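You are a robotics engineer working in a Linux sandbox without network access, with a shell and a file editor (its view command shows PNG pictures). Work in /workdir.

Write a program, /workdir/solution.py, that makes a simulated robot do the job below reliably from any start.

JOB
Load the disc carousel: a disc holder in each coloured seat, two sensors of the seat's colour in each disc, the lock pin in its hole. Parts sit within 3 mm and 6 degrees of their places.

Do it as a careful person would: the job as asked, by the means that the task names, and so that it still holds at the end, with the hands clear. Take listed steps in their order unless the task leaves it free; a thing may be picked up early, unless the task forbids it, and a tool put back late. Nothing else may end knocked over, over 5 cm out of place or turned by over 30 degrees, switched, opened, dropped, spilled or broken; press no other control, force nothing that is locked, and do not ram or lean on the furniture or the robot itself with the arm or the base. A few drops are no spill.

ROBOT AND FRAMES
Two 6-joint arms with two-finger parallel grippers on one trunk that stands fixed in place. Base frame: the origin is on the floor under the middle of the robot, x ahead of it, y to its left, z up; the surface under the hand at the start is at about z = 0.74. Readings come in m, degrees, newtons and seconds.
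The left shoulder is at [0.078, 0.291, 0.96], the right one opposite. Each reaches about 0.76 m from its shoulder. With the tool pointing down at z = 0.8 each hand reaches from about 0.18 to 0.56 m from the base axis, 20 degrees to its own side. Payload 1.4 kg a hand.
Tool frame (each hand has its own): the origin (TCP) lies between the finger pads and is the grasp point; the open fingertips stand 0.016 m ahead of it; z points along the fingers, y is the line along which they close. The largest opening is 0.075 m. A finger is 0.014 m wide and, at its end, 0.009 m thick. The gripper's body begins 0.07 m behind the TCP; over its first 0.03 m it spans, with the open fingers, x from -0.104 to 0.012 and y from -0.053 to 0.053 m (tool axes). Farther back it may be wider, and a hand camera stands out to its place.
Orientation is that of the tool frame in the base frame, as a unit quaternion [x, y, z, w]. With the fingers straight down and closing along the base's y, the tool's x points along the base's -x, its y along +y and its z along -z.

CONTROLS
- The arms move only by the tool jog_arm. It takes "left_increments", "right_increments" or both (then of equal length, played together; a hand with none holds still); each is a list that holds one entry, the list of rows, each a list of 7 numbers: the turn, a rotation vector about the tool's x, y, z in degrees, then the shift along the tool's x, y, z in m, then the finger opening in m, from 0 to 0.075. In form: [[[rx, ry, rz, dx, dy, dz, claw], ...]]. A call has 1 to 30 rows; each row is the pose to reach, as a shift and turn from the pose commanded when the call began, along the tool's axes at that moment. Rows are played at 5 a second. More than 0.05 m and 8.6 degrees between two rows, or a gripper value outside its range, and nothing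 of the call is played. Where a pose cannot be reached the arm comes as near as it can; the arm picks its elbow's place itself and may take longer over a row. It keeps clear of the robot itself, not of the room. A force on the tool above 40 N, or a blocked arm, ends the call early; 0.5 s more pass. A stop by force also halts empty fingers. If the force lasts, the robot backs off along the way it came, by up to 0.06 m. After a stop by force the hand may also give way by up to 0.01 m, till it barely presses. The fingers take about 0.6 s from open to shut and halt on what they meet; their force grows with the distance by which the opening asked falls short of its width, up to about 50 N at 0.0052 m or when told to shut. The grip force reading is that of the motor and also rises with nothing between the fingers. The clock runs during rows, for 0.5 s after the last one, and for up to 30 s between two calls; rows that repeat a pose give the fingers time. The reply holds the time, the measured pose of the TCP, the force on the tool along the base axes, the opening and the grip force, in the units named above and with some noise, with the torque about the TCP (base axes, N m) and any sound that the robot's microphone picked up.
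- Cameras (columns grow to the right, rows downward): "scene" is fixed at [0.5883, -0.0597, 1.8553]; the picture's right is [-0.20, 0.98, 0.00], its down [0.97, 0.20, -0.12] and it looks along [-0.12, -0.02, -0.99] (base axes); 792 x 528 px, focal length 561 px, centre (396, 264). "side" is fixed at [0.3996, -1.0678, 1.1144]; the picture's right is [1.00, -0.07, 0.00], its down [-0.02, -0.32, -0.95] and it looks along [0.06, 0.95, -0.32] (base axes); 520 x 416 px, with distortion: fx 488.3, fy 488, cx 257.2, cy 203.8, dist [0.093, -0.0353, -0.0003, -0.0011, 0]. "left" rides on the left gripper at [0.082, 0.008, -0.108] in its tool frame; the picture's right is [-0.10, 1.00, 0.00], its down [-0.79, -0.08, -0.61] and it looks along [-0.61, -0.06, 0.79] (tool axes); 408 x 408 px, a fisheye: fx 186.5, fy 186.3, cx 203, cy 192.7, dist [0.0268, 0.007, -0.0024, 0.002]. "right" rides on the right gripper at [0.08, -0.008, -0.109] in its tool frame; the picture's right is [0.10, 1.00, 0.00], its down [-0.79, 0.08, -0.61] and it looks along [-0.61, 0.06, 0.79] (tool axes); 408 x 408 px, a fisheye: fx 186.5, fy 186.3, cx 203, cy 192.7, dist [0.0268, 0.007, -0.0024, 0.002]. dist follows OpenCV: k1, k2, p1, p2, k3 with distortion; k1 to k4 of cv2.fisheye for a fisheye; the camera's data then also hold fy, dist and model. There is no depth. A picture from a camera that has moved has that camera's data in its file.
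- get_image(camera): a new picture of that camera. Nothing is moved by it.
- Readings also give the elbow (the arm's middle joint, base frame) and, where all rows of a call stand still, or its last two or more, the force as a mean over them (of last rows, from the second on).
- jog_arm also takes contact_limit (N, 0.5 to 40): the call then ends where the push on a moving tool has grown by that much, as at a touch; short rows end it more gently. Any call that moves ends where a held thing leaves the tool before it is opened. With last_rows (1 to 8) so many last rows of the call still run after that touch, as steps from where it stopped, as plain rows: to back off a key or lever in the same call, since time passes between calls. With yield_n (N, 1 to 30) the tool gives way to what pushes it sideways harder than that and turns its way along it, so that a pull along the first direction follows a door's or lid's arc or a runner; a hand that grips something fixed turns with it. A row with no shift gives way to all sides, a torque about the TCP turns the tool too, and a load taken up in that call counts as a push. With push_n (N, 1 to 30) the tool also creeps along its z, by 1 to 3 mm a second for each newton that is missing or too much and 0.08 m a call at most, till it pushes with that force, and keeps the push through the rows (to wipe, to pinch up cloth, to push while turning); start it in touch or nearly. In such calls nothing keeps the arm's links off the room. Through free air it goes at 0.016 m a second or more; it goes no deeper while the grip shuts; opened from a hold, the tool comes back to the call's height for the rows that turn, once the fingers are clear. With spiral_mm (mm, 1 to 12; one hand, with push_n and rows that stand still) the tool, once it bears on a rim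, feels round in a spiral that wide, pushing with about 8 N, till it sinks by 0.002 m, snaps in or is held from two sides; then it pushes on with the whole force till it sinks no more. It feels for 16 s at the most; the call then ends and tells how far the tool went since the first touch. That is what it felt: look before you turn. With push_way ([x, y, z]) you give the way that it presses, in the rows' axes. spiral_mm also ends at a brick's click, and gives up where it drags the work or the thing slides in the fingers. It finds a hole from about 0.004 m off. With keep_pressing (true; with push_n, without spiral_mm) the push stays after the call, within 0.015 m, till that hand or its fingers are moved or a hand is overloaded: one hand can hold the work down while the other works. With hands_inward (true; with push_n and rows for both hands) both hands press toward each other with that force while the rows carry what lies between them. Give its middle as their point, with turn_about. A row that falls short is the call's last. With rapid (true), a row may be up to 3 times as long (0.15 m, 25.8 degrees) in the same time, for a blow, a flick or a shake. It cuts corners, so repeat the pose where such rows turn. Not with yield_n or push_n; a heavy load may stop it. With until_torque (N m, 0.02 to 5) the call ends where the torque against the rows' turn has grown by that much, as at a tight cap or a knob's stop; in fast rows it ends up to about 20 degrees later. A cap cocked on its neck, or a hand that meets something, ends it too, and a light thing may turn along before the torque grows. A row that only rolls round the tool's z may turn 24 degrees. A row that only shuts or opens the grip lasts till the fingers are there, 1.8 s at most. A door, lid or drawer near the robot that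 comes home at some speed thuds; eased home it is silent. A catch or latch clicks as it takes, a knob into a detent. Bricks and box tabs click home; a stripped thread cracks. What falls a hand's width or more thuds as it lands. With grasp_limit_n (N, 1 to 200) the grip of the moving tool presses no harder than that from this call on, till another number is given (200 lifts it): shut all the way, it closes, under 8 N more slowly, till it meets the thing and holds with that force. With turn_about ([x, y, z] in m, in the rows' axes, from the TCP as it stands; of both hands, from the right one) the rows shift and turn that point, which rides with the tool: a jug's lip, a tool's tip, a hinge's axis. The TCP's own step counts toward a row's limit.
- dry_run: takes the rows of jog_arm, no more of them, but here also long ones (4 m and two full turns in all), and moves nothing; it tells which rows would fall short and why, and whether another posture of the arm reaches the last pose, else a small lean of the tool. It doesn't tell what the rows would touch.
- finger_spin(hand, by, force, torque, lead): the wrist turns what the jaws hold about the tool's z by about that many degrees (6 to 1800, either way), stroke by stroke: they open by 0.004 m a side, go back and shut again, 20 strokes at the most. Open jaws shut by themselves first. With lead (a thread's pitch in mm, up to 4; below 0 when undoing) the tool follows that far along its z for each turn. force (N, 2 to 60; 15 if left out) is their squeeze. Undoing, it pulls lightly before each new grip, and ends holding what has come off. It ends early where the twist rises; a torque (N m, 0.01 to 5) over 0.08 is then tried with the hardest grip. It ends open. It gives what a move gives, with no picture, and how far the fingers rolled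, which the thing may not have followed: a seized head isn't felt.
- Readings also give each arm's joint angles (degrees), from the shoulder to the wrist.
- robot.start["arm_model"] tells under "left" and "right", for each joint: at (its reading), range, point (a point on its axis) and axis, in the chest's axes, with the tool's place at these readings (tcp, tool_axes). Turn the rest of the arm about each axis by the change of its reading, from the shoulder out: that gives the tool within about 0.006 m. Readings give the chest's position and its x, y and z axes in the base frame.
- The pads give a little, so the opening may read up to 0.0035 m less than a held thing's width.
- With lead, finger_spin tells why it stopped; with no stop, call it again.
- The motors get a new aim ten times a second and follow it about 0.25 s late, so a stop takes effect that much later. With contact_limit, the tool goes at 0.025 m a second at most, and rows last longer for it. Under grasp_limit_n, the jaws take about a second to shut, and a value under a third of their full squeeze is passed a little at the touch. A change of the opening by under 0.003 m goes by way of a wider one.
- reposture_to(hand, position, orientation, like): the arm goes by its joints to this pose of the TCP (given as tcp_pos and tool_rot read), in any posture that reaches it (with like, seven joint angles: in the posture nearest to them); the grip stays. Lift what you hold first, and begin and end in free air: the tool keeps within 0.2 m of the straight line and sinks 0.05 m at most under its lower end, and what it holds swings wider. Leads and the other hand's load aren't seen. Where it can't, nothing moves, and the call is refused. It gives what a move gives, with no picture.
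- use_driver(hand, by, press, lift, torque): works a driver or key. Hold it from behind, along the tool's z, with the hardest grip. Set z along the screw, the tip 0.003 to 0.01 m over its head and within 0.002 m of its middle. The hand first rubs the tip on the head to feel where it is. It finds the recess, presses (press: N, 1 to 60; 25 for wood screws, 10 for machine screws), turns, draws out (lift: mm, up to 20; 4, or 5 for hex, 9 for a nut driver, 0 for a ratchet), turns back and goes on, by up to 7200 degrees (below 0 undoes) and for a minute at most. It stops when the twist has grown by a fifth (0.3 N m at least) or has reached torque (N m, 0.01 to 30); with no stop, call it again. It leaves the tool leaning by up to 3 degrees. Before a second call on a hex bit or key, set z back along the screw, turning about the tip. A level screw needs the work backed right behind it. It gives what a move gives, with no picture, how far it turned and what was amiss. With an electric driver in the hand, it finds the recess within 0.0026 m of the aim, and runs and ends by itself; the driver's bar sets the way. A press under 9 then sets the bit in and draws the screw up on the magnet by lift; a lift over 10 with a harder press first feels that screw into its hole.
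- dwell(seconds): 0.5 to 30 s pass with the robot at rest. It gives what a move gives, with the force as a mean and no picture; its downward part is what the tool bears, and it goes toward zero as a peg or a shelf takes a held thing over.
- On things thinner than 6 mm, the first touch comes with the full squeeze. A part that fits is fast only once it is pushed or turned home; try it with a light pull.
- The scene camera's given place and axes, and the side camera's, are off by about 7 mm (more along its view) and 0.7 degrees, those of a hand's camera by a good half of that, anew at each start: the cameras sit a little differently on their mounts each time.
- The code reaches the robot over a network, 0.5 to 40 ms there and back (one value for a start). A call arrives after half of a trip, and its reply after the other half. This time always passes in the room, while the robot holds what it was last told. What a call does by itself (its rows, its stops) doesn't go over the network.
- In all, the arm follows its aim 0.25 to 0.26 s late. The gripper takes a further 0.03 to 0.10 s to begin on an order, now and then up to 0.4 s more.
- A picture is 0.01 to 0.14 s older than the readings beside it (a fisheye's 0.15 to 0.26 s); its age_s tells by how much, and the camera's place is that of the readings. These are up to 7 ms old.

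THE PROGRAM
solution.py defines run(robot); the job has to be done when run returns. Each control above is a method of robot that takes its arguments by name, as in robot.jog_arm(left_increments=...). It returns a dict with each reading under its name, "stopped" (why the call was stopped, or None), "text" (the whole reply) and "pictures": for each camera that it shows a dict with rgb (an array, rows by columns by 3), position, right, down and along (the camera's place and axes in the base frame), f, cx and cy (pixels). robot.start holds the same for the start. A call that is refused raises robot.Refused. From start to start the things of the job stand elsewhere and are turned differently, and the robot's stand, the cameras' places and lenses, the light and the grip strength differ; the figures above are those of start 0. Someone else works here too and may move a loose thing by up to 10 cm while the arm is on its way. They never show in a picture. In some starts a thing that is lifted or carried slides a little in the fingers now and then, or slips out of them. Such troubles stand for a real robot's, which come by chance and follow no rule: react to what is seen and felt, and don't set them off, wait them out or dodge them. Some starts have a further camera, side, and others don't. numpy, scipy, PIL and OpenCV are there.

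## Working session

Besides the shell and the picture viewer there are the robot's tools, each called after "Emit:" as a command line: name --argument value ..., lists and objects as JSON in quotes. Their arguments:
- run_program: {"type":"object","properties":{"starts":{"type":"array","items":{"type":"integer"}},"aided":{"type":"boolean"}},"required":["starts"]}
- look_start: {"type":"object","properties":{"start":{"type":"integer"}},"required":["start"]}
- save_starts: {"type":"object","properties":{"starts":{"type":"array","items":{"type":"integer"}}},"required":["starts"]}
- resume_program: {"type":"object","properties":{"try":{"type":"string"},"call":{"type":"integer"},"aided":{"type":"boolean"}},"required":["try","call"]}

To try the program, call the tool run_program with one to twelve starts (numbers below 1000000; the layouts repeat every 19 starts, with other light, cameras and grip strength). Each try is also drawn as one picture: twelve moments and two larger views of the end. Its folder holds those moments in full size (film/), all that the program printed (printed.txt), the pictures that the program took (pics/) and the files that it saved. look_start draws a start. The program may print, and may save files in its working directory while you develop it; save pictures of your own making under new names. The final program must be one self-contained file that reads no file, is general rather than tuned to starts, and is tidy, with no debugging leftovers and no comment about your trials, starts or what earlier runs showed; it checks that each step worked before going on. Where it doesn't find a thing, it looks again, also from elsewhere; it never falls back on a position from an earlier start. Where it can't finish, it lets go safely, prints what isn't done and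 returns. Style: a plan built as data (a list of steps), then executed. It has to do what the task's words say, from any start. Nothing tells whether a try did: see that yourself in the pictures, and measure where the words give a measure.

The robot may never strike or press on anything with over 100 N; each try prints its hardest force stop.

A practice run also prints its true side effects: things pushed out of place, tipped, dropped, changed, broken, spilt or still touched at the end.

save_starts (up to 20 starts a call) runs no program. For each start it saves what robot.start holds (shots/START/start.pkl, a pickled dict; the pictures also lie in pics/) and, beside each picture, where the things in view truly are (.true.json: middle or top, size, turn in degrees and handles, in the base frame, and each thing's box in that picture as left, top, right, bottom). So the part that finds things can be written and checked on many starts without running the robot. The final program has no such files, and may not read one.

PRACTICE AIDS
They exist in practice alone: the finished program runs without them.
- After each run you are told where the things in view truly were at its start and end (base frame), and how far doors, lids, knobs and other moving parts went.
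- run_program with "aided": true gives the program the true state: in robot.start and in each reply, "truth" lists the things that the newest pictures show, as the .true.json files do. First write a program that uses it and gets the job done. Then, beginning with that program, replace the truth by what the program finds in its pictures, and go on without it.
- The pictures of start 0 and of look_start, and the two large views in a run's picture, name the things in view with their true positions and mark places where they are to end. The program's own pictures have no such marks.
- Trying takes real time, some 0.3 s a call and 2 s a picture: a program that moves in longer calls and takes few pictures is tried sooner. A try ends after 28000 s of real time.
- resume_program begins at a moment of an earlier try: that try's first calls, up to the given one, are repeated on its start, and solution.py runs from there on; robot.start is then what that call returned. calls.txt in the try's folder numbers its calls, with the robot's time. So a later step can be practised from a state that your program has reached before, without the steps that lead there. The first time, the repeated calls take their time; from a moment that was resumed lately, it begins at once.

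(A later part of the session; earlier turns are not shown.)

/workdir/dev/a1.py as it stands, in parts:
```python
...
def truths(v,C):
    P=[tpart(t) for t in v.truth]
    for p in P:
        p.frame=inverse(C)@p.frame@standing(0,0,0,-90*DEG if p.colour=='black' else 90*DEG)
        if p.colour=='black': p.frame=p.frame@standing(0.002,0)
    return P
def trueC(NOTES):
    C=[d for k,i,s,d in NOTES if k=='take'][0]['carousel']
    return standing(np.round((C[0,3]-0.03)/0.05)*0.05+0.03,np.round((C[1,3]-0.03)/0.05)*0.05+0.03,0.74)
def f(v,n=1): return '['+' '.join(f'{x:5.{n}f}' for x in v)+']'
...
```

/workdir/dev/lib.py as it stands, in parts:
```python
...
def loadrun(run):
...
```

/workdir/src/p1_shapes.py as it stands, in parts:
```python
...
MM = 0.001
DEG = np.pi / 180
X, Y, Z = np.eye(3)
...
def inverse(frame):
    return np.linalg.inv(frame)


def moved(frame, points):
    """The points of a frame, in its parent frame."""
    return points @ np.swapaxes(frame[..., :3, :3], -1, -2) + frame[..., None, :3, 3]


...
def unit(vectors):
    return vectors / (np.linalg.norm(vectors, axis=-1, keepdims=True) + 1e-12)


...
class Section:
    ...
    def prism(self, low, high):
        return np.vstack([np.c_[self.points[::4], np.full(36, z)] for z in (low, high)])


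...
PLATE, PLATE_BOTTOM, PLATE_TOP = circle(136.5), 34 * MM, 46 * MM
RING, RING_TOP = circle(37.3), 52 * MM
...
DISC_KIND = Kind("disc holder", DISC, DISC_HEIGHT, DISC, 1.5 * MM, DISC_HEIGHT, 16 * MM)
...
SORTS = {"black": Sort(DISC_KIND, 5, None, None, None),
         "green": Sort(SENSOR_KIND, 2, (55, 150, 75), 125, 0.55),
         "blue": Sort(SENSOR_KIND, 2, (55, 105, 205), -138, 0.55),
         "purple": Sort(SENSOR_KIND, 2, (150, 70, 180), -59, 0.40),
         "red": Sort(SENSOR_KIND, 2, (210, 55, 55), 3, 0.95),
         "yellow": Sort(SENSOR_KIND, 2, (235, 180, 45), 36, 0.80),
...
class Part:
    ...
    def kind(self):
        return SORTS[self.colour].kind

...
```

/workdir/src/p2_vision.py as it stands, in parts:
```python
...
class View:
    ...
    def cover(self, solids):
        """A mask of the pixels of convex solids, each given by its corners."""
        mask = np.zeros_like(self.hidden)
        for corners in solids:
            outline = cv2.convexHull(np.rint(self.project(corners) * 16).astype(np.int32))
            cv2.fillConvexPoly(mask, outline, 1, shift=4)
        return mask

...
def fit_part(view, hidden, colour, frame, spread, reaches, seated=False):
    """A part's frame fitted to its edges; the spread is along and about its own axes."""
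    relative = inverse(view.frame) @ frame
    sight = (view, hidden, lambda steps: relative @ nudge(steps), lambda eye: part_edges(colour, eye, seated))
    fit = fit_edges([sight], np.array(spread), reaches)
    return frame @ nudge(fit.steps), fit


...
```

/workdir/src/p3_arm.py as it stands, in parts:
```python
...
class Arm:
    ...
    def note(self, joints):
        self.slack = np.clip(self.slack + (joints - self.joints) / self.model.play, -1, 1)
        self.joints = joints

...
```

Emit:
run_program --starts '[9,8]'

```text
start 9: the program ran to its end; ended at 109 s after 106 calls; force stops 0; side effects: none; picture: runs/016_start9/film.png
truly, at the start (base frame, m): disc holder middle [0.339, 0.335, 0.75], turned 68.0 degrees; green-top sensor middle [0.391, -0.141, 0.758], turned -159.0 degrees; green-top sensor middle [0.594, -0.467, 0.758], turned 99.0 degrees; disc holder middle [0.49, 0.147, 0.75], turned -38.0 degrees; blue-top sensor middle [0.452, -0.522, 0.758], turned -179.0 degrees; blue-top sensor middle [0.648, -0.415, 0.758], turned -110.0 degrees; disc holder middle [0.584, 0.227, 0.75], turned 75.0 degrees; purple-top sensor middle [0.636, -0.28, 0.758], turned -145.0 degrees; purple-top sensor middle [0.323, -0.19, 0.758], turned 170.0 degrees; disc holder middle [0.476, 0.324, 0.75], turned -126.0 degrees; red-top sensor middle [0.695, -0.262, 0.758], turned 72.0 degrees; red-top sensor middle [0.331, -0.077, 0.758], turned -31.0 degrees; disc holder middle [0.609, 0.134, 0.75], turned 178.0 degrees; yellow-top sensor middle [0.59, -0.14, 0.758], turned -91.0 degrees; yellow-top sensor middle [0.32, -0.337, 0.758], turned 39.0 degrees; lock pin middle [0.328, -0.452, 0.763], turned -70.0 degrees
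truly, at the end (base frame, m): disc holder middle [0.339, 0.335, 0.75], turned 68.0 degrees; green-top sensor middle [0.391, -0.141, 0.758], turned -159.0 degrees; green-top sensor middle [0.594, -0.467, 0.758], turned 99.0 degrees; disc holder middle [0.49, 0.147, 0.75], turned -38.0 degrees; blue-top sensor middle [0.452, -0.522, 0.758], turned -179.0 degrees; blue-top sensor middle [0.648, -0.415, 0.758], turned -110.0 degrees; disc holder middle [0.584, 0.227, 0.75], turned 75.0 degrees; purple-top sensor middle [0.636, -0.28, 0.758], turned -145.0 degrees; purple-top sensor middle [0.323, -0.19, 0.758], turned 170.0 degrees; disc holder middle [0.476, 0.324, 0.75], turned -126.0 degrees; red-top sensor middle [0.695, -0.262, 0.758], turned 72.0 degrees; red-top sensor middle [0.331, -0.077, 0.758], turned -31.0 degrees; disc holder middle [0.609, 0.134, 0.75], turned 178.0 degrees; yellow-top sensor middle [0.59, -0.14, 0.758], turned -91.0 degrees; yellow-top sensor middle [0.32, -0.337, 0.758], turned 39.0 degrees; lock pin middle [0.328, -0.452, 0.763], turned -70.0 degrees
0 36 bias [-0.02  0.00 -0.38  0.19 -0.02  0.07] half [ 0.31  0.74  0.12  0.40  0.46  0.43] drift6 [-0.00 -0.02  0.06 -0.04 -0.00  0.00]
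0 60 bias [ 0.03 -0.04  0.02 -0.03 -0.04  0.07] half [ 0.27  0.56  0.48  0.40  0.31  0.35] drift6 [-0.04  0.05 -0.04  0.01  0.01 -0.02]
0 100 bias [ 0.08 -0.21 -0.17 -0.11  0.13  0.04] half [ 0.25  0.77  0.50  0.30  0.28  0.28] drift6 [-0.07  0.03 -0.03  0.01  0.03  0.04]
1 36 bias [-0.08 -0.10 -0.44  0.15 -0.05  0.05] half [ 0.39  0.92  0.07  0.62  0.31  0.38] drift6 [-0.04  0.04  0.01  0.00  0.02  0.02]
1 60 bias [ 0.08 -0.28  0.07 -0.18  0.04  0.12] half [ 0.36  0.41  0.49  0.20  0.34  0.44] drift6 [-0.07 -0.05  0.01  0.04 -0.01  0.02]
1 100 bias [ 0.07 -0.09  0.17 -0.13 -0.08  0.09] half [ 0.20  0.80  0.53  0.41  0.30  0.39] drift6 [ 0.00  0.00  0.00  0.00  0.00  0.00]

start 8: the program ran to its end; ended at 112 s after 106 calls; force stops 0; side effects: none; picture: runs/016_start8/film.png
truly, at the start (base frame, m): disc holder middle [0.247, 0.044, 0.75], turned 167.0 degrees; green-top sensor middle [0.223, -0.305, 0.758], turned 80.0 degrees; green-top sensor middle [0.266, -0.222, 0.758], turned -15.0 degrees; disc holder middle [0.239, 0.201, 0.75], turned -82.0 degrees; blue-top sensor middle [0.525, -0.287, 0.758], turned -88.0 degrees; blue-top sensor middle [0.539, -0.399, 0.758], turned 160.0 degrees; disc holder middle [0.349, 0.119, 0.75], turned -58.0 degrees; purple-top sensor middle [0.428, -0.223, 0.758], turned -11.0 degrees; purple-top sensor middle [0.49, -0.198, 0.758], turned -16.0 degrees; disc holder middle [0.502, 0.199, 0.75], turned -119.0 degrees; red-top sensor middle [0.199, -0.108, 0.758], turned -59.0 degrees; red-top sensor middle [0.427, -0.585, 0.758], turned 114.0 degrees; disc holder middle [0.439, 0.352, 0.75], turned 129.0 degrees; yellow-top sensor middle [0.519, -0.005, 0.758], turned 54.0 degrees; yellow-top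 sensor middle [0.244, -0.414, 0.758], turned 115.0 degrees; lock pin middle [0.221, -0.243, 0.763], turned -179.0 degrees
truly, at the end (base frame, m): disc holder middle [0.247, 0.044, 0.75], turned 167.0 degrees; green-top sensor middle [0.223, -0.305, 0.758], turned 80.0 degrees; green-top sensor middle [0.266, -0.222, 0.758], turned -15.0 degrees; disc holder middle [0.239, 0.201, 0.75], turned -82.0 degrees; blue-top sensor middle [0.525, -0.287, 0.758], turned -88.0 degrees; blue-top sensor middle [0.539, -0.399, 0.758], turned 160.0 degrees; disc holder middle [0.349, 0.119, 0.75], turned -58.0 degrees; purple-top sensor middle [0.428, -0.223, 0.758], turned -11.0 degrees; purple-top sensor middle [0.49, -0.198, 0.758], turned -16.0 degrees; disc holder middle [0.502, 0.199, 0.75], turned -119.0 degrees; red-top sensor middle [0.199, -0.108, 0.758], turned -59.0 degrees; red-top sensor middle [0.427, -0.585, 0.758], turned 114.0 degrees; disc holder middle [0.439, 0.352, 0.75], turned 129.0 degrees; yellow-top sensor middle [0.519, -0.005, 0.758], turned 54.0 degrees; yellow-top sensor middle [0.244, -0.414, 0.758], turned 115.0 degrees; lock pin middle [0.221, -0.243, 0.763], turned -179.0 degrees
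0 36 bias [-0.00  0.67 -1.84  0.70  0.08 -0.06] half [ 0.21  0.71  0.52  0.11  0.20  0.23] drift6 [-0.07 -0.02  0.37 -0.34 -0.01  0.03]
0 60 bias [ 0.03 -0.09 -0.24 -0.01  0.05  0.01] half [ 0.25  0.51  0.50  0.27  0.19  0.16] drift6 [-0.12 -0.03  0.22 -0.09 -0.00  0.00]
0 100 bias [-0.01 -0.25  0.05  0.01 -0.04  0.04] half [ 0.20  0.71  0.50  0.60  0.23  0.25] drift6 [ 0.00  0.00  0.00  0.00  0.00  0.00]
1 36 bias [ 0.09 -0.42  0.27 -0.08  0.15  0.11] half [ 0.35  0.53  0.30  0.42  0.31  0.19] drift6 [-0.03  0.09 -0.24  0.12  0.00 -0.01]
1 60 bias [-0.05 -0.16 -0.05  0.02 -0.08  0.06] half [ 0.31  0.69  0.47  0.33  0.16  0.25] drift6 [-0.01  0.01 -0.06  0.12 -0.02 -0.00]
1 100 bias [ 0.14  0.09  0.04 -0.18 -0.05  0.11] half [ 0.16  0.84  0.56  0.38  0.17  0.24] drift6 [-0.04  0.00  0.02  0.00  0.01 -0.02]
```

```bash
cd /workdir; export OMP_NUM_THREADS=1 OPENBLAS_NUM_THREADS=1; python3 - <<'EOF'
import sys;sys.path.insert(0,'dev')
from a1 import *
LOG,NOTES,V=loadrun('015_9')
for i in range(1011,1034):
    n,kw,r,_=LOG[i]
    if n!='get_image': print(i,n,[k[0] for k in kw],len(list(kw.values())[0][0]),r['right_tcp_pos'],r['right_joint angles'],r['right_contact_force'],r['right_width'],str(r['stopped'])[:90])
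EOF
ls runs/015_start9/film | head -20
```

```text
1011 jog_arm ['r'] 4 [0.5721, -0.0145, 0.8732] [32.3, 73.0, 0.0, 15.3, 65.6, 108.3, 27.9] [-2.3, -1.4, 2.6] 0.0238 None
1012 jog_arm ['r'] 2 [0.5802, -0.0098, 0.8966] [32.3, 71.1, 0.0, 14.8, 64.2, 108.3, 28.0] [-1.7, -1.0, 4.5] 0.0238 None
1014 jog_arm ['r'] 4 [0.587, -0.0052, 0.9249] [32.3, 69.6, 0.0, 12.7, 63.7, 108.3, 28.0] [-0.1, 0.0, 4.2] 0.0238 None
1015 jog_arm ['r'] 3 [0.5731, -0.0145, 0.8938] [32.3, 71.5, 0.0, 13.9, 66.9, 108.3, 27.9] [0.9, 0.2, -2.7] 0.0238 stopped in row 3 (right hand): the arm was blocked; the commanded pose is now the measured
1016 jog_arm ['r'] 1 [0.5669, -0.0171, 0.9083] [32.4, 70.7, 0.0, 12.0, 69.9, 108.3, 28.0] [8.4, 7.9, 7.1] 0.0411 None
1017 reposture_to ['h', 'p', 'o'] 1 [0.5527, -0.0266, 0.8752] [32.4, 72.0, 0.0, 15.6, 71.4, 108.3, 27.9] [-7.0, -3.8, -0.5] 0.0411 stopped (right hand): the arm was blocked; the commanded pose is now the measured one
1018 jog_arm ['r'] 18 [0.5045, -0.058, 0.8067] [32.3, 76.4, 0.0, 21.8, 78.1, 109.0, 29.6] [-96.1, -62.8, 2.2] 0.0409 stopped in row 3 (right hand): the force on the tool passed its limit at 40 N (the reading
1019 jog_arm ['r'] 5 [0.5055, -0.0505, 0.8068] [32.8, 75.9, 0.0, 22.5, 76.9, 108.9, 31.7] [-83.3, -55.1, 5.8] 0.0266 stopped in row 1 (right hand): the arm was blocked (hand on something outside); the comman
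1020 jog_arm ['r'] 5 [0.5053, -0.0554, 0.8105] [32.7, 75.5, 0.0, 22.7, 77.7, 110.0, 32.4] [-82.2, -54.8, 5.4] 0.0407 stopped in row 1 (right hand): the arm was blocked (hand on something outside); the comman
1021 jog_arm ['r'] 5 [0.495, -0.0605, 0.8013] [32.7, 73.3, 0.0, 29.2, 77.0, 111.7, 43.8] [-155.3, -107.2, -3.8] 0.0403 stopped in row 1 (right hand): the force on the tool passed its limit at 40 N (the reading
1022 jog_arm ['r'] 5 [0.4941, -0.0607, 0.8012] [32.7, 73.1, 0.0, 29.6, 77.1, 112.0, 45.5] [-154.3, -108.4, -4.2] 0.0403 stopped in row 1 (right hand): the force on the tool passed its limit at 40 N (the reading
1023 jog_arm ['r'] 5 [0.494, -0.0608, 0.8013] [32.7, 73.1, 0.0, 29.7, 77.2, 112.2, 46.1] [-152.7, -107.2, -3.2] 0.0403 stopped in row 1 (right hand): the force on the tool passed its limit at 40 N (the reading
1024 jog_arm ['r'] 5 [0.494, -0.0609, 0.8016] [32.9, 73.1, 0.0, 29.6, 77.4, 112.8, 47.0] [-149.2, -105.1, -3.0] 0.0403 stopped in row 1 (right hand): the force on the tool passed its limit at 40 N (the reading
1025 jog_arm ['r'] 5 [0.4942, -0.061, 0.8019] [33.0, 73.1, 0.0, 29.5, 77.6, 113.2, 47.6] [-146.6, -103.7, -3.7] 0.0403 stopped in row 1 (right hand): the force on the tool passed its limit at 40 N (the reading
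1026 jog_arm ['r'] 5 [0.4945, -0.0608, 0.8035] [33.2, 73.1, 0.0, 29.4, 77.8, 114.1, 48.6] [-143.5, -101.5, -4.0] 0.0403 stopped in row 1 (right hand): the force on the tool passed its limit at 40 N (the reading
1027 jog_arm ['r'] 5 [0.4958, -0.0598, 0.8074] [33.6, 73.1, 0.0, 28.6, 78.4, 115.5, 49.7] [-131.7, -95.4, -3.9] 0.0402 stopped in row 1 (right hand): the force on the tool passed its limit at 40 N (the reading
1028 jog_arm ['r'] 5 [0.4958, -0.059, 0.8076] [34.0, 73.2, 0.0, 28.5, 78.5, 116.5, 50.4] [-128.5, -92.4, -0.9] 0.0398 stopped in row 1 (right hand): the force on the tool passed its limit at 40 N (the reading
1029 jog_arm ['r'] 5 [0.5008, -0.0421, 0.8201] [45.6, 81.7, 0.0, 22.6, 80.2, 153.9, 52.5] [-53.2, -60.1, 6.2] 0.0345 stopped in row 1 (right hand): the arm was blocked (hand on something outside); the comman
1030 jog_arm ['r'] 5 [0.4996, -0.0266, 0.9118] [48.3, 75.7, 0.0, 17.3, 87.3, 161.6, 53.9] [3.5, 2.6, -2.2] 0.0345 None
1031 reposture_to ['h', 'p', 'o'] 1 [0.4992, -0.0421, 0.9173] [46.2, 71.3, 0.0, 22.2, 87.3, 156.6, 54.2] [3.2, 5.9, -0.1] 0.0345 None
1032 jog_arm ['r'] 21 [0.1944, -0.5349, 0.9654] [-58.9, 13.0, 0.0, 94.2, 76.8, 93.3, 4.5] [3.6, -5.0, 1.7] 0.0345 None
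1033 jog_arm ['l'] 30 [0.1943, -0.5346, 0.9653] [-58.9, 13.0, 0.0, 94.3, 76.9, 93.3, 4.5] [1.9, -3.0, 0.9] 0.0345 None
00_0s.png
01_55s.png
02_103s.png
03_161s.png
04_225s.png
05_344s.png
06_472s.png
07_688s.png
08_804s.png
09_995s.png
10_1166s.png
11_1438s.png
```

View /workdir/runs/015_start9/film.png

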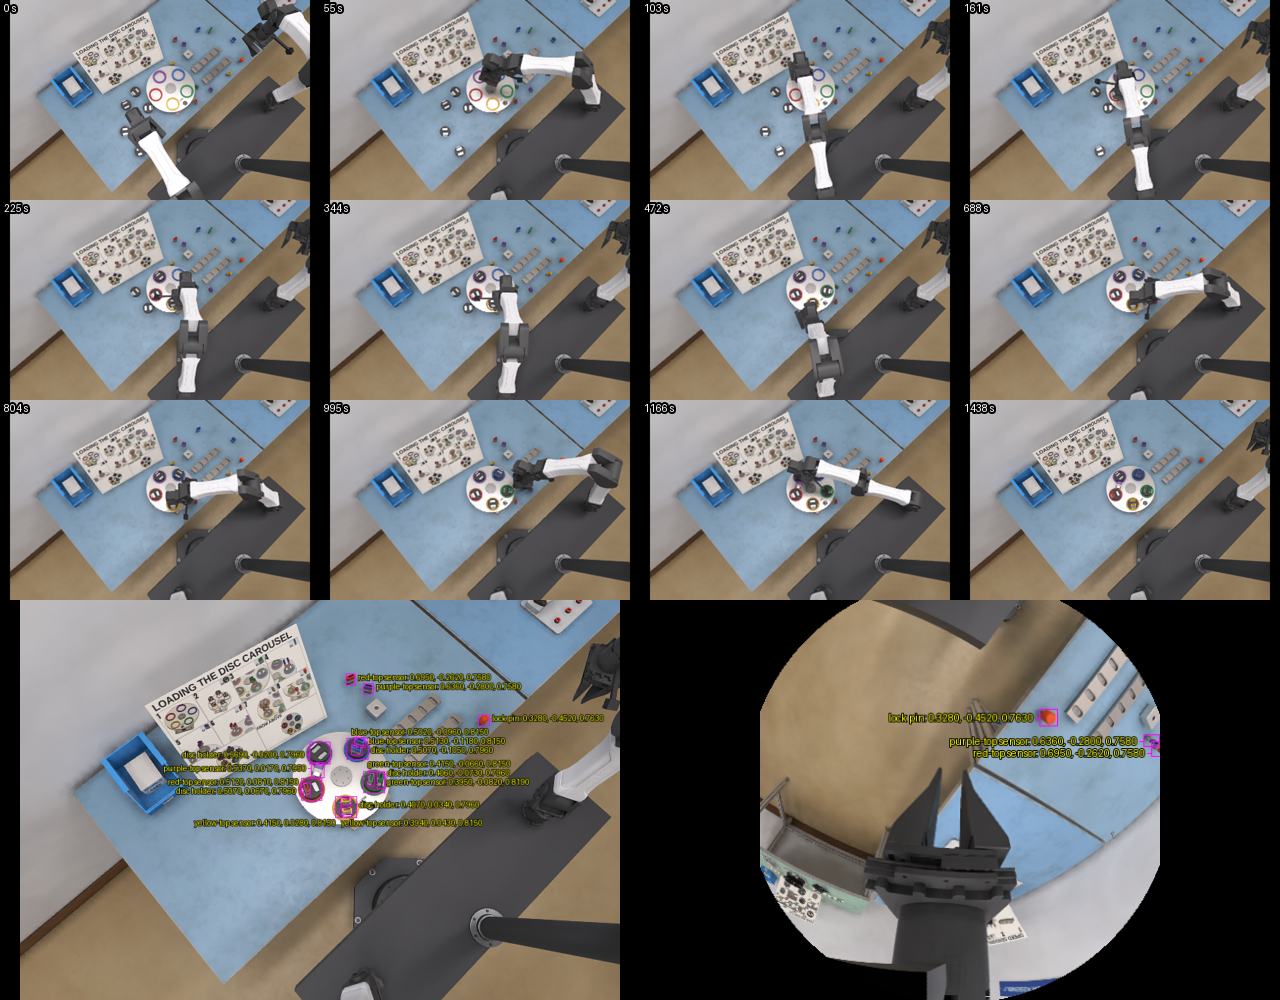

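```bash
cd /workdir; export OMP_NUM_THREADS=1 OPENBLAS_NUM_THREADS=1; cat > dev/a6.py <<'EOF'
from a1 import *
# in-hand accuracy along the ray for several estimators, and slides
def cases(run):
    LOG,NOTES,V=loadrun(run);C=trueC(NOTES)
    takes=[(i,s,d) for k,i,s,d in NOTES if k=='take']
    for n,(i0,side,tk) in enumerate(takes):
        i1=takes[n+1][0] if n+1<len(takes) else 1e9
        S=[(i,d) for k,i,s,d in NOTES if k=='sight' and i0<i<=i1]
        if len(S)<4: continue
        pre=[V[i] for i in V if i0<=i<S[0][0]-1];H=[]
        for i,d in S[1:4]:
            v=V[i-1];F=d['tool']@d['held'];T=[p for p in truths(v,C) if p.colour==d['colour']]
            t=min(T,key=lambda p:np.linalg.norm(p.frame[:3,3]-F[:3,3]));mid=t.frame[:3,3]+t.kind.height/2*Z
            if v.note['located']: H.append(moved(inverse(d['tool']),mid[None])[0])
        if H: yield run,i0,tk,pre,[V[i-1] for i,d in S],[d for i,d in S],np.mean(H,0)
if __name__=='__main__':
  E=[]
  for run in sys.argv[1:]:
    for run,i0,tk,pre,post,S,true in cases(run):
        col=tk['colour'];kind=SORTS[col].kind;mid=kind.height/2*Z[None];errs=[]
        for zs in (0,1.5*MM,5*MM):
            F=pre[0].refits[0][1]['frame']
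            for v in pre:
                F,fit=fit_part(v,v.hidden|v.cover([PLATE.prism(PLATE_BOTTOM,RING_TOP)]),col,F,(2*MM,2*MM,zs*(0.3 if v.note['located'] and zs<3*MM else 1),0,0,3*DEG),(5,3,2,1.5))
            held=inverse(v.frame@inverse(v.note['mount']))@F;errs.append((moved(held,mid)[0]-true)[[0,2]]*1000)
        held=S[0]['held'];app=[]
        for v in post[:4]:
            tool=v.frame@inverse(v.note['mount']);R=held[:3,:3].T;sp=np.zeros((6,6));sp[:3,0],sp[:3,2]=R[:,0]*3*MM,R[:,2]*3*MM
            F,fit=fit_part(v,v.border if kind is not DISC_KIND else v.hidden,col,tool@held,sp,(5,3,2,1.5))
            app.append((moved(inverse(tool)@F,mid)[0]-true)[[0,2]]*1000)
        app=np.array(app);ray=unit(true-v.note['mount'][:3,3])[[0,2]];B=np.array([[ray[1],-ray[0]],ray]).T
        errs=np.array(errs)@B;app=app@B;E.append((kind is DISC_KIND,pre[-1].note['located'],errs,app))
        if np.abs(errs[:,1]).max()>2.2 or np.ptp(app[:,0])>0.8: print(run,i0,col[:3],f"w{tk['width']*1000:.0f} t{np.arcsin(-tk['grasp'][2,0])/DEG:.0f}",int(E[-1][1]),'ray',f(errs[:,1]),'across',f(errs[:,0]),'| held across',f(app[:,0]),'ray',f(app[:,1]))
  for disc in (1,0):
    for loc in (1,0):
        e=np.array([x[2] for x in E if x[0]==disc and x[1]==loc]);a=np.array([x[3] for x in E if x[0]==disc and x[1]==loc])
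        print('disc',disc,'loc',loc,len(e),'ray mean',f(e[:,:,1].mean(0)),'sd',f(e[:,:,1].std(0)),'across',f(e[:,:,0].mean(0)),f(e[:,:,0].std(0)),'| held ray',f(a[:,:,1].mean(0)),f(a[:,:,1].std(0)),'across',f(a[:,:,0].mean(0)),f(a[:,:,0].std(0)))
EOF
python3 dev/a6.py 015_7 015_8 015_9 015_11
```

```text
015_7 42 bla w58 t-0 0 ray [  3.2   0.3   0.2] across [  0.1  -0.2  -0.2] | held across [ -0.2  -0.2  -0.2  -0.2] ray [  0.6   1.0   0.8   0.7]
015_7 107 bla w54 t-0 1 ray [ -2.2  -1.7  -1.8] across [  0.6   0.6   0.6] | held across [  0.5  -1.9  -1.9  -1.9] ray [ -1.3  -3.0  -2.9  -2.8]
015_7 319 bla w58 t16 1 ray [ -1.8  -1.8  -1.8] across [  1.3   1.3   1.3] | held across [  1.6   1.3   0.8   1.2] ray [ -3.6  -1.6  -3.1  -2.7]
015_7 636 gre w11 t-0 0 ray [  0.2   1.8   2.3] across [  0.0   0.0  -0.0] | held across [ -0.0   0.3   0.3   0.2] ray [  1.2   2.6   2.9   3.3]
015_7 733 pur w11 t-0 0 ray [  2.9   2.0   2.0] across [  0.1   0.1   0.1] | held across [ -0.0   0.1   0.1   0.0] ray [ -0.2   0.4   0.4   0.2]
015_7 796 red w25 t22 0 ray [  2.4   2.4   2.4] across [  1.1   1.1   1.1] | held across [  0.1   0.3   0.3   0.1] ray [  5.6   3.6   3.7   4.3]
015_8 79 bla w58 t-0 0 ray [ -1.0  -1.0  -1.0] across [ -1.2  -1.2  -1.2] | held across [ -1.2  -0.4  -0.3  -0.1] ray [ -0.9   1.1   0.6  -0.7]
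015_8 475 bla w54 t-0 0 ray [ -5.2  -5.7  -5.7] across [  1.5   1.5   1.5] | held across [  1.0  -0.2  -0.2   0.2] ray [ -5.4   0.6   0.4  -1.4]
015_8 707 gre w11 t-8 1 ray [  0.8   1.3   3.6] across [  0.8   0.8   0.9] | held across [ -0.4  -0.3  -0.3  -0.4] ray [ -0.9  -1.2  -1.5  -1.5]
015_8 1171 blu w11 t-0 0 ray [ -1.8   0.5   3.6] across [ -1.2  -1.1  -0.9] | held across [ -1.8  -1.6   0.3   0.2] ray [ -2.9  -1.6   2.1   1.6]
015_8 1634 pur w11 t-0 1 ray [  0.2   0.5   6.0] across [  0.3   0.3   0.8] | held across [  0.2   0.2   0.2   0.2] ray [ -1.3  -1.8  -1.2  -1.3]
015_8 1681 pur w11 t-16 1 ray [ -0.1   0.1   2.3] across [ -0.2  -0.2  -0.4] | held across [  0.0   0.1   0.2   0.0] ray [  0.2   1.0   0.2  -0.6]
015_8 2053 red w11 t-0 1 ray [ -0.6   0.0   2.7] across [ -0.1   0.0  -0.1] | held across [ -0.0  -0.4  -0.1  -0.4] ray [  1.4  -2.6   0.3  -1.3]
015_8 2140 yel w11 t22 1 ray [ -1.5  -1.4  -0.6] across [  1.4   1.4   1.4] | held across [ -2.0   0.2   0.1   0.0] ray [ -2.6   2.5   1.8   1.2]
015_9 129 bla w54 t-0 0 ray [ -2.9  -4.2  -4.2] across [ -1.9  -1.9  -1.9] | held across [ -1.9   0.1   0.1   0.3] ray [ -3.9   0.6   0.6  -0.8]
015_9 366 bla w58 t28 0 ray [ -1.8  -1.9  -1.9] across [ -2.1  -2.1  -2.1] | held across [ -2.1   0.2   0.2   0.2] ray [ -1.9  -0.6  -0.6  -0.5]
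015_9 501 gre w11 t41 1 ray [  7.2   3.9   8.8] across [ -2.7  -0.8  -0.1] | held across [ -0.8  -0.9  -0.8  -0.8] ray [  7.5   6.9   7.5   7.4]
015_9 732 blu w11 t16 0 ray [  3.2   2.9   2.9] across [ -0.2  -0.2  -0.2] | held across [ -0.3  -0.2  -0.1  -0.1] ray [  2.3   3.7   4.2   4.8]
015_9 826 blu w25 t37 0 ray [  2.4   3.6   3.6] across [ -0.5  -0.6  -0.6] | held across [ -0.6  -0.5  -0.5  -0.5] ray [  4.2   5.1   4.5   5.3]
015_9 897 pur w25 t33 1 ray [  0.7   1.8   3.0] across [ -0.1  -0.1  -0.1] | held across [ -0.1   0.1   0.1   0.0] ray [  2.0   3.5   1.5   2.2]
015_9 1067 yel w11 t16 0 ray [  1.2   3.0   3.3] across [  0.3   0.3   0.3] | held across [  0.4   0.4   0.3   0.4] ray [  3.6   4.3   2.8   3.9]
015_9 1145 yel w11 t-0 1 ray [ -0.8  -0.2   2.8] across [  0.2   0.2   0.2] | held across [  0.3   0.3   0.3   0.2] ray [  1.0   0.5   0.6   0.3]
015_11 42 bla w58 t-0 0 ray [  2.5   0.0   0.0] across [  0.3  -0.0  -0.0] | held across [ -0.0   0.0  -0.0   0.0] ray [  0.2  -0.0   0.1  -0.5]
015_11 207 gre w11 t16 0 ray [  2.6   2.9   2.8] across [ -0.5  -0.5  -0.5] | held across [ -0.4  -0.5  -0.5  -0.4] ray [  0.9   0.4  -0.2  -0.1]
015_11 291 pur w11 t33 0 ray [  2.9   3.9   3.7] across [  0.3   0.2   0.2] | held across [  0.2   0.2   0.2   0.2] ray [  1.1   0.7   1.0   0.9]
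015_11 428 pur w11 t16 1 ray [ -1.4  -1.0   2.4] across [  1.0   0.9   0.4] | held across [ -0.1   0.1   0.1   0.1] ray [ -0.2   0.1   1.0   0.5]
015_11 500 red w11 t22 0 ray [  0.1   2.2   2.3] across [  0.2   0.2   0.2] | held across [  0.2  -0.1   0.2  -0.1] ray [  1.8  -0.9   2.0  -1.6]
disc 1 loc 1 9 ray mean [ -0.3  -0.4  -0.4] sd [  1.0   0.8   0.8] across [  0.2   0.1   0.1] [  0.5   0.5   0.5] | held ray [ -0.5  -0.2  -0.3  -0.4] [  1.2   1.2   1.5   1.3] across [  0.1  -0.2  -0.2  -0.2] [  0.6   0.8   0.7   0.8]
disc 1 loc 0 13 ray mean [  0.1  -0.9  -0.9] sd [  2.2   1.9   1.9] across [ -0.2  -0.3  -0.3] [  1.0   0.9   0.9] | held ray [ -0.6   0.5   0.4  -0.1] [  1.9   0.4   0.4   0.6] across [ -0.4  -0.1  -0.1   0.0] [  0.9   0.2   0.2   0.2]
disc 0 loc 1 24 ray mean [  0.3   0.3   1.6] sd [  1.6   1.1   2.2] across [  0.2   0.2   0.3] [  0.8   0.5   0.5] | held ray [  0.8   0.9   0.9   0.7] [  1.8   1.8   1.7   1.8] across [ -0.0   0.0   0.0   0.0] [  0.5   0.3   0.3   0.3]
disc 0 loc 0 17 ray mean [  1.2   1.9   2.2] sd [  1.4   1.1   1.0] across [ -0.0  -0.0  -0.0] [  0.5   0.5   0.5] | held ray [  1.2   1.4   1.7   1.4] [  2.1   2.3   1.7   2.1] across [ -0.2  -0.1  -0.0  -0.0] [  0.6   0.6   0.4   0.4]
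```

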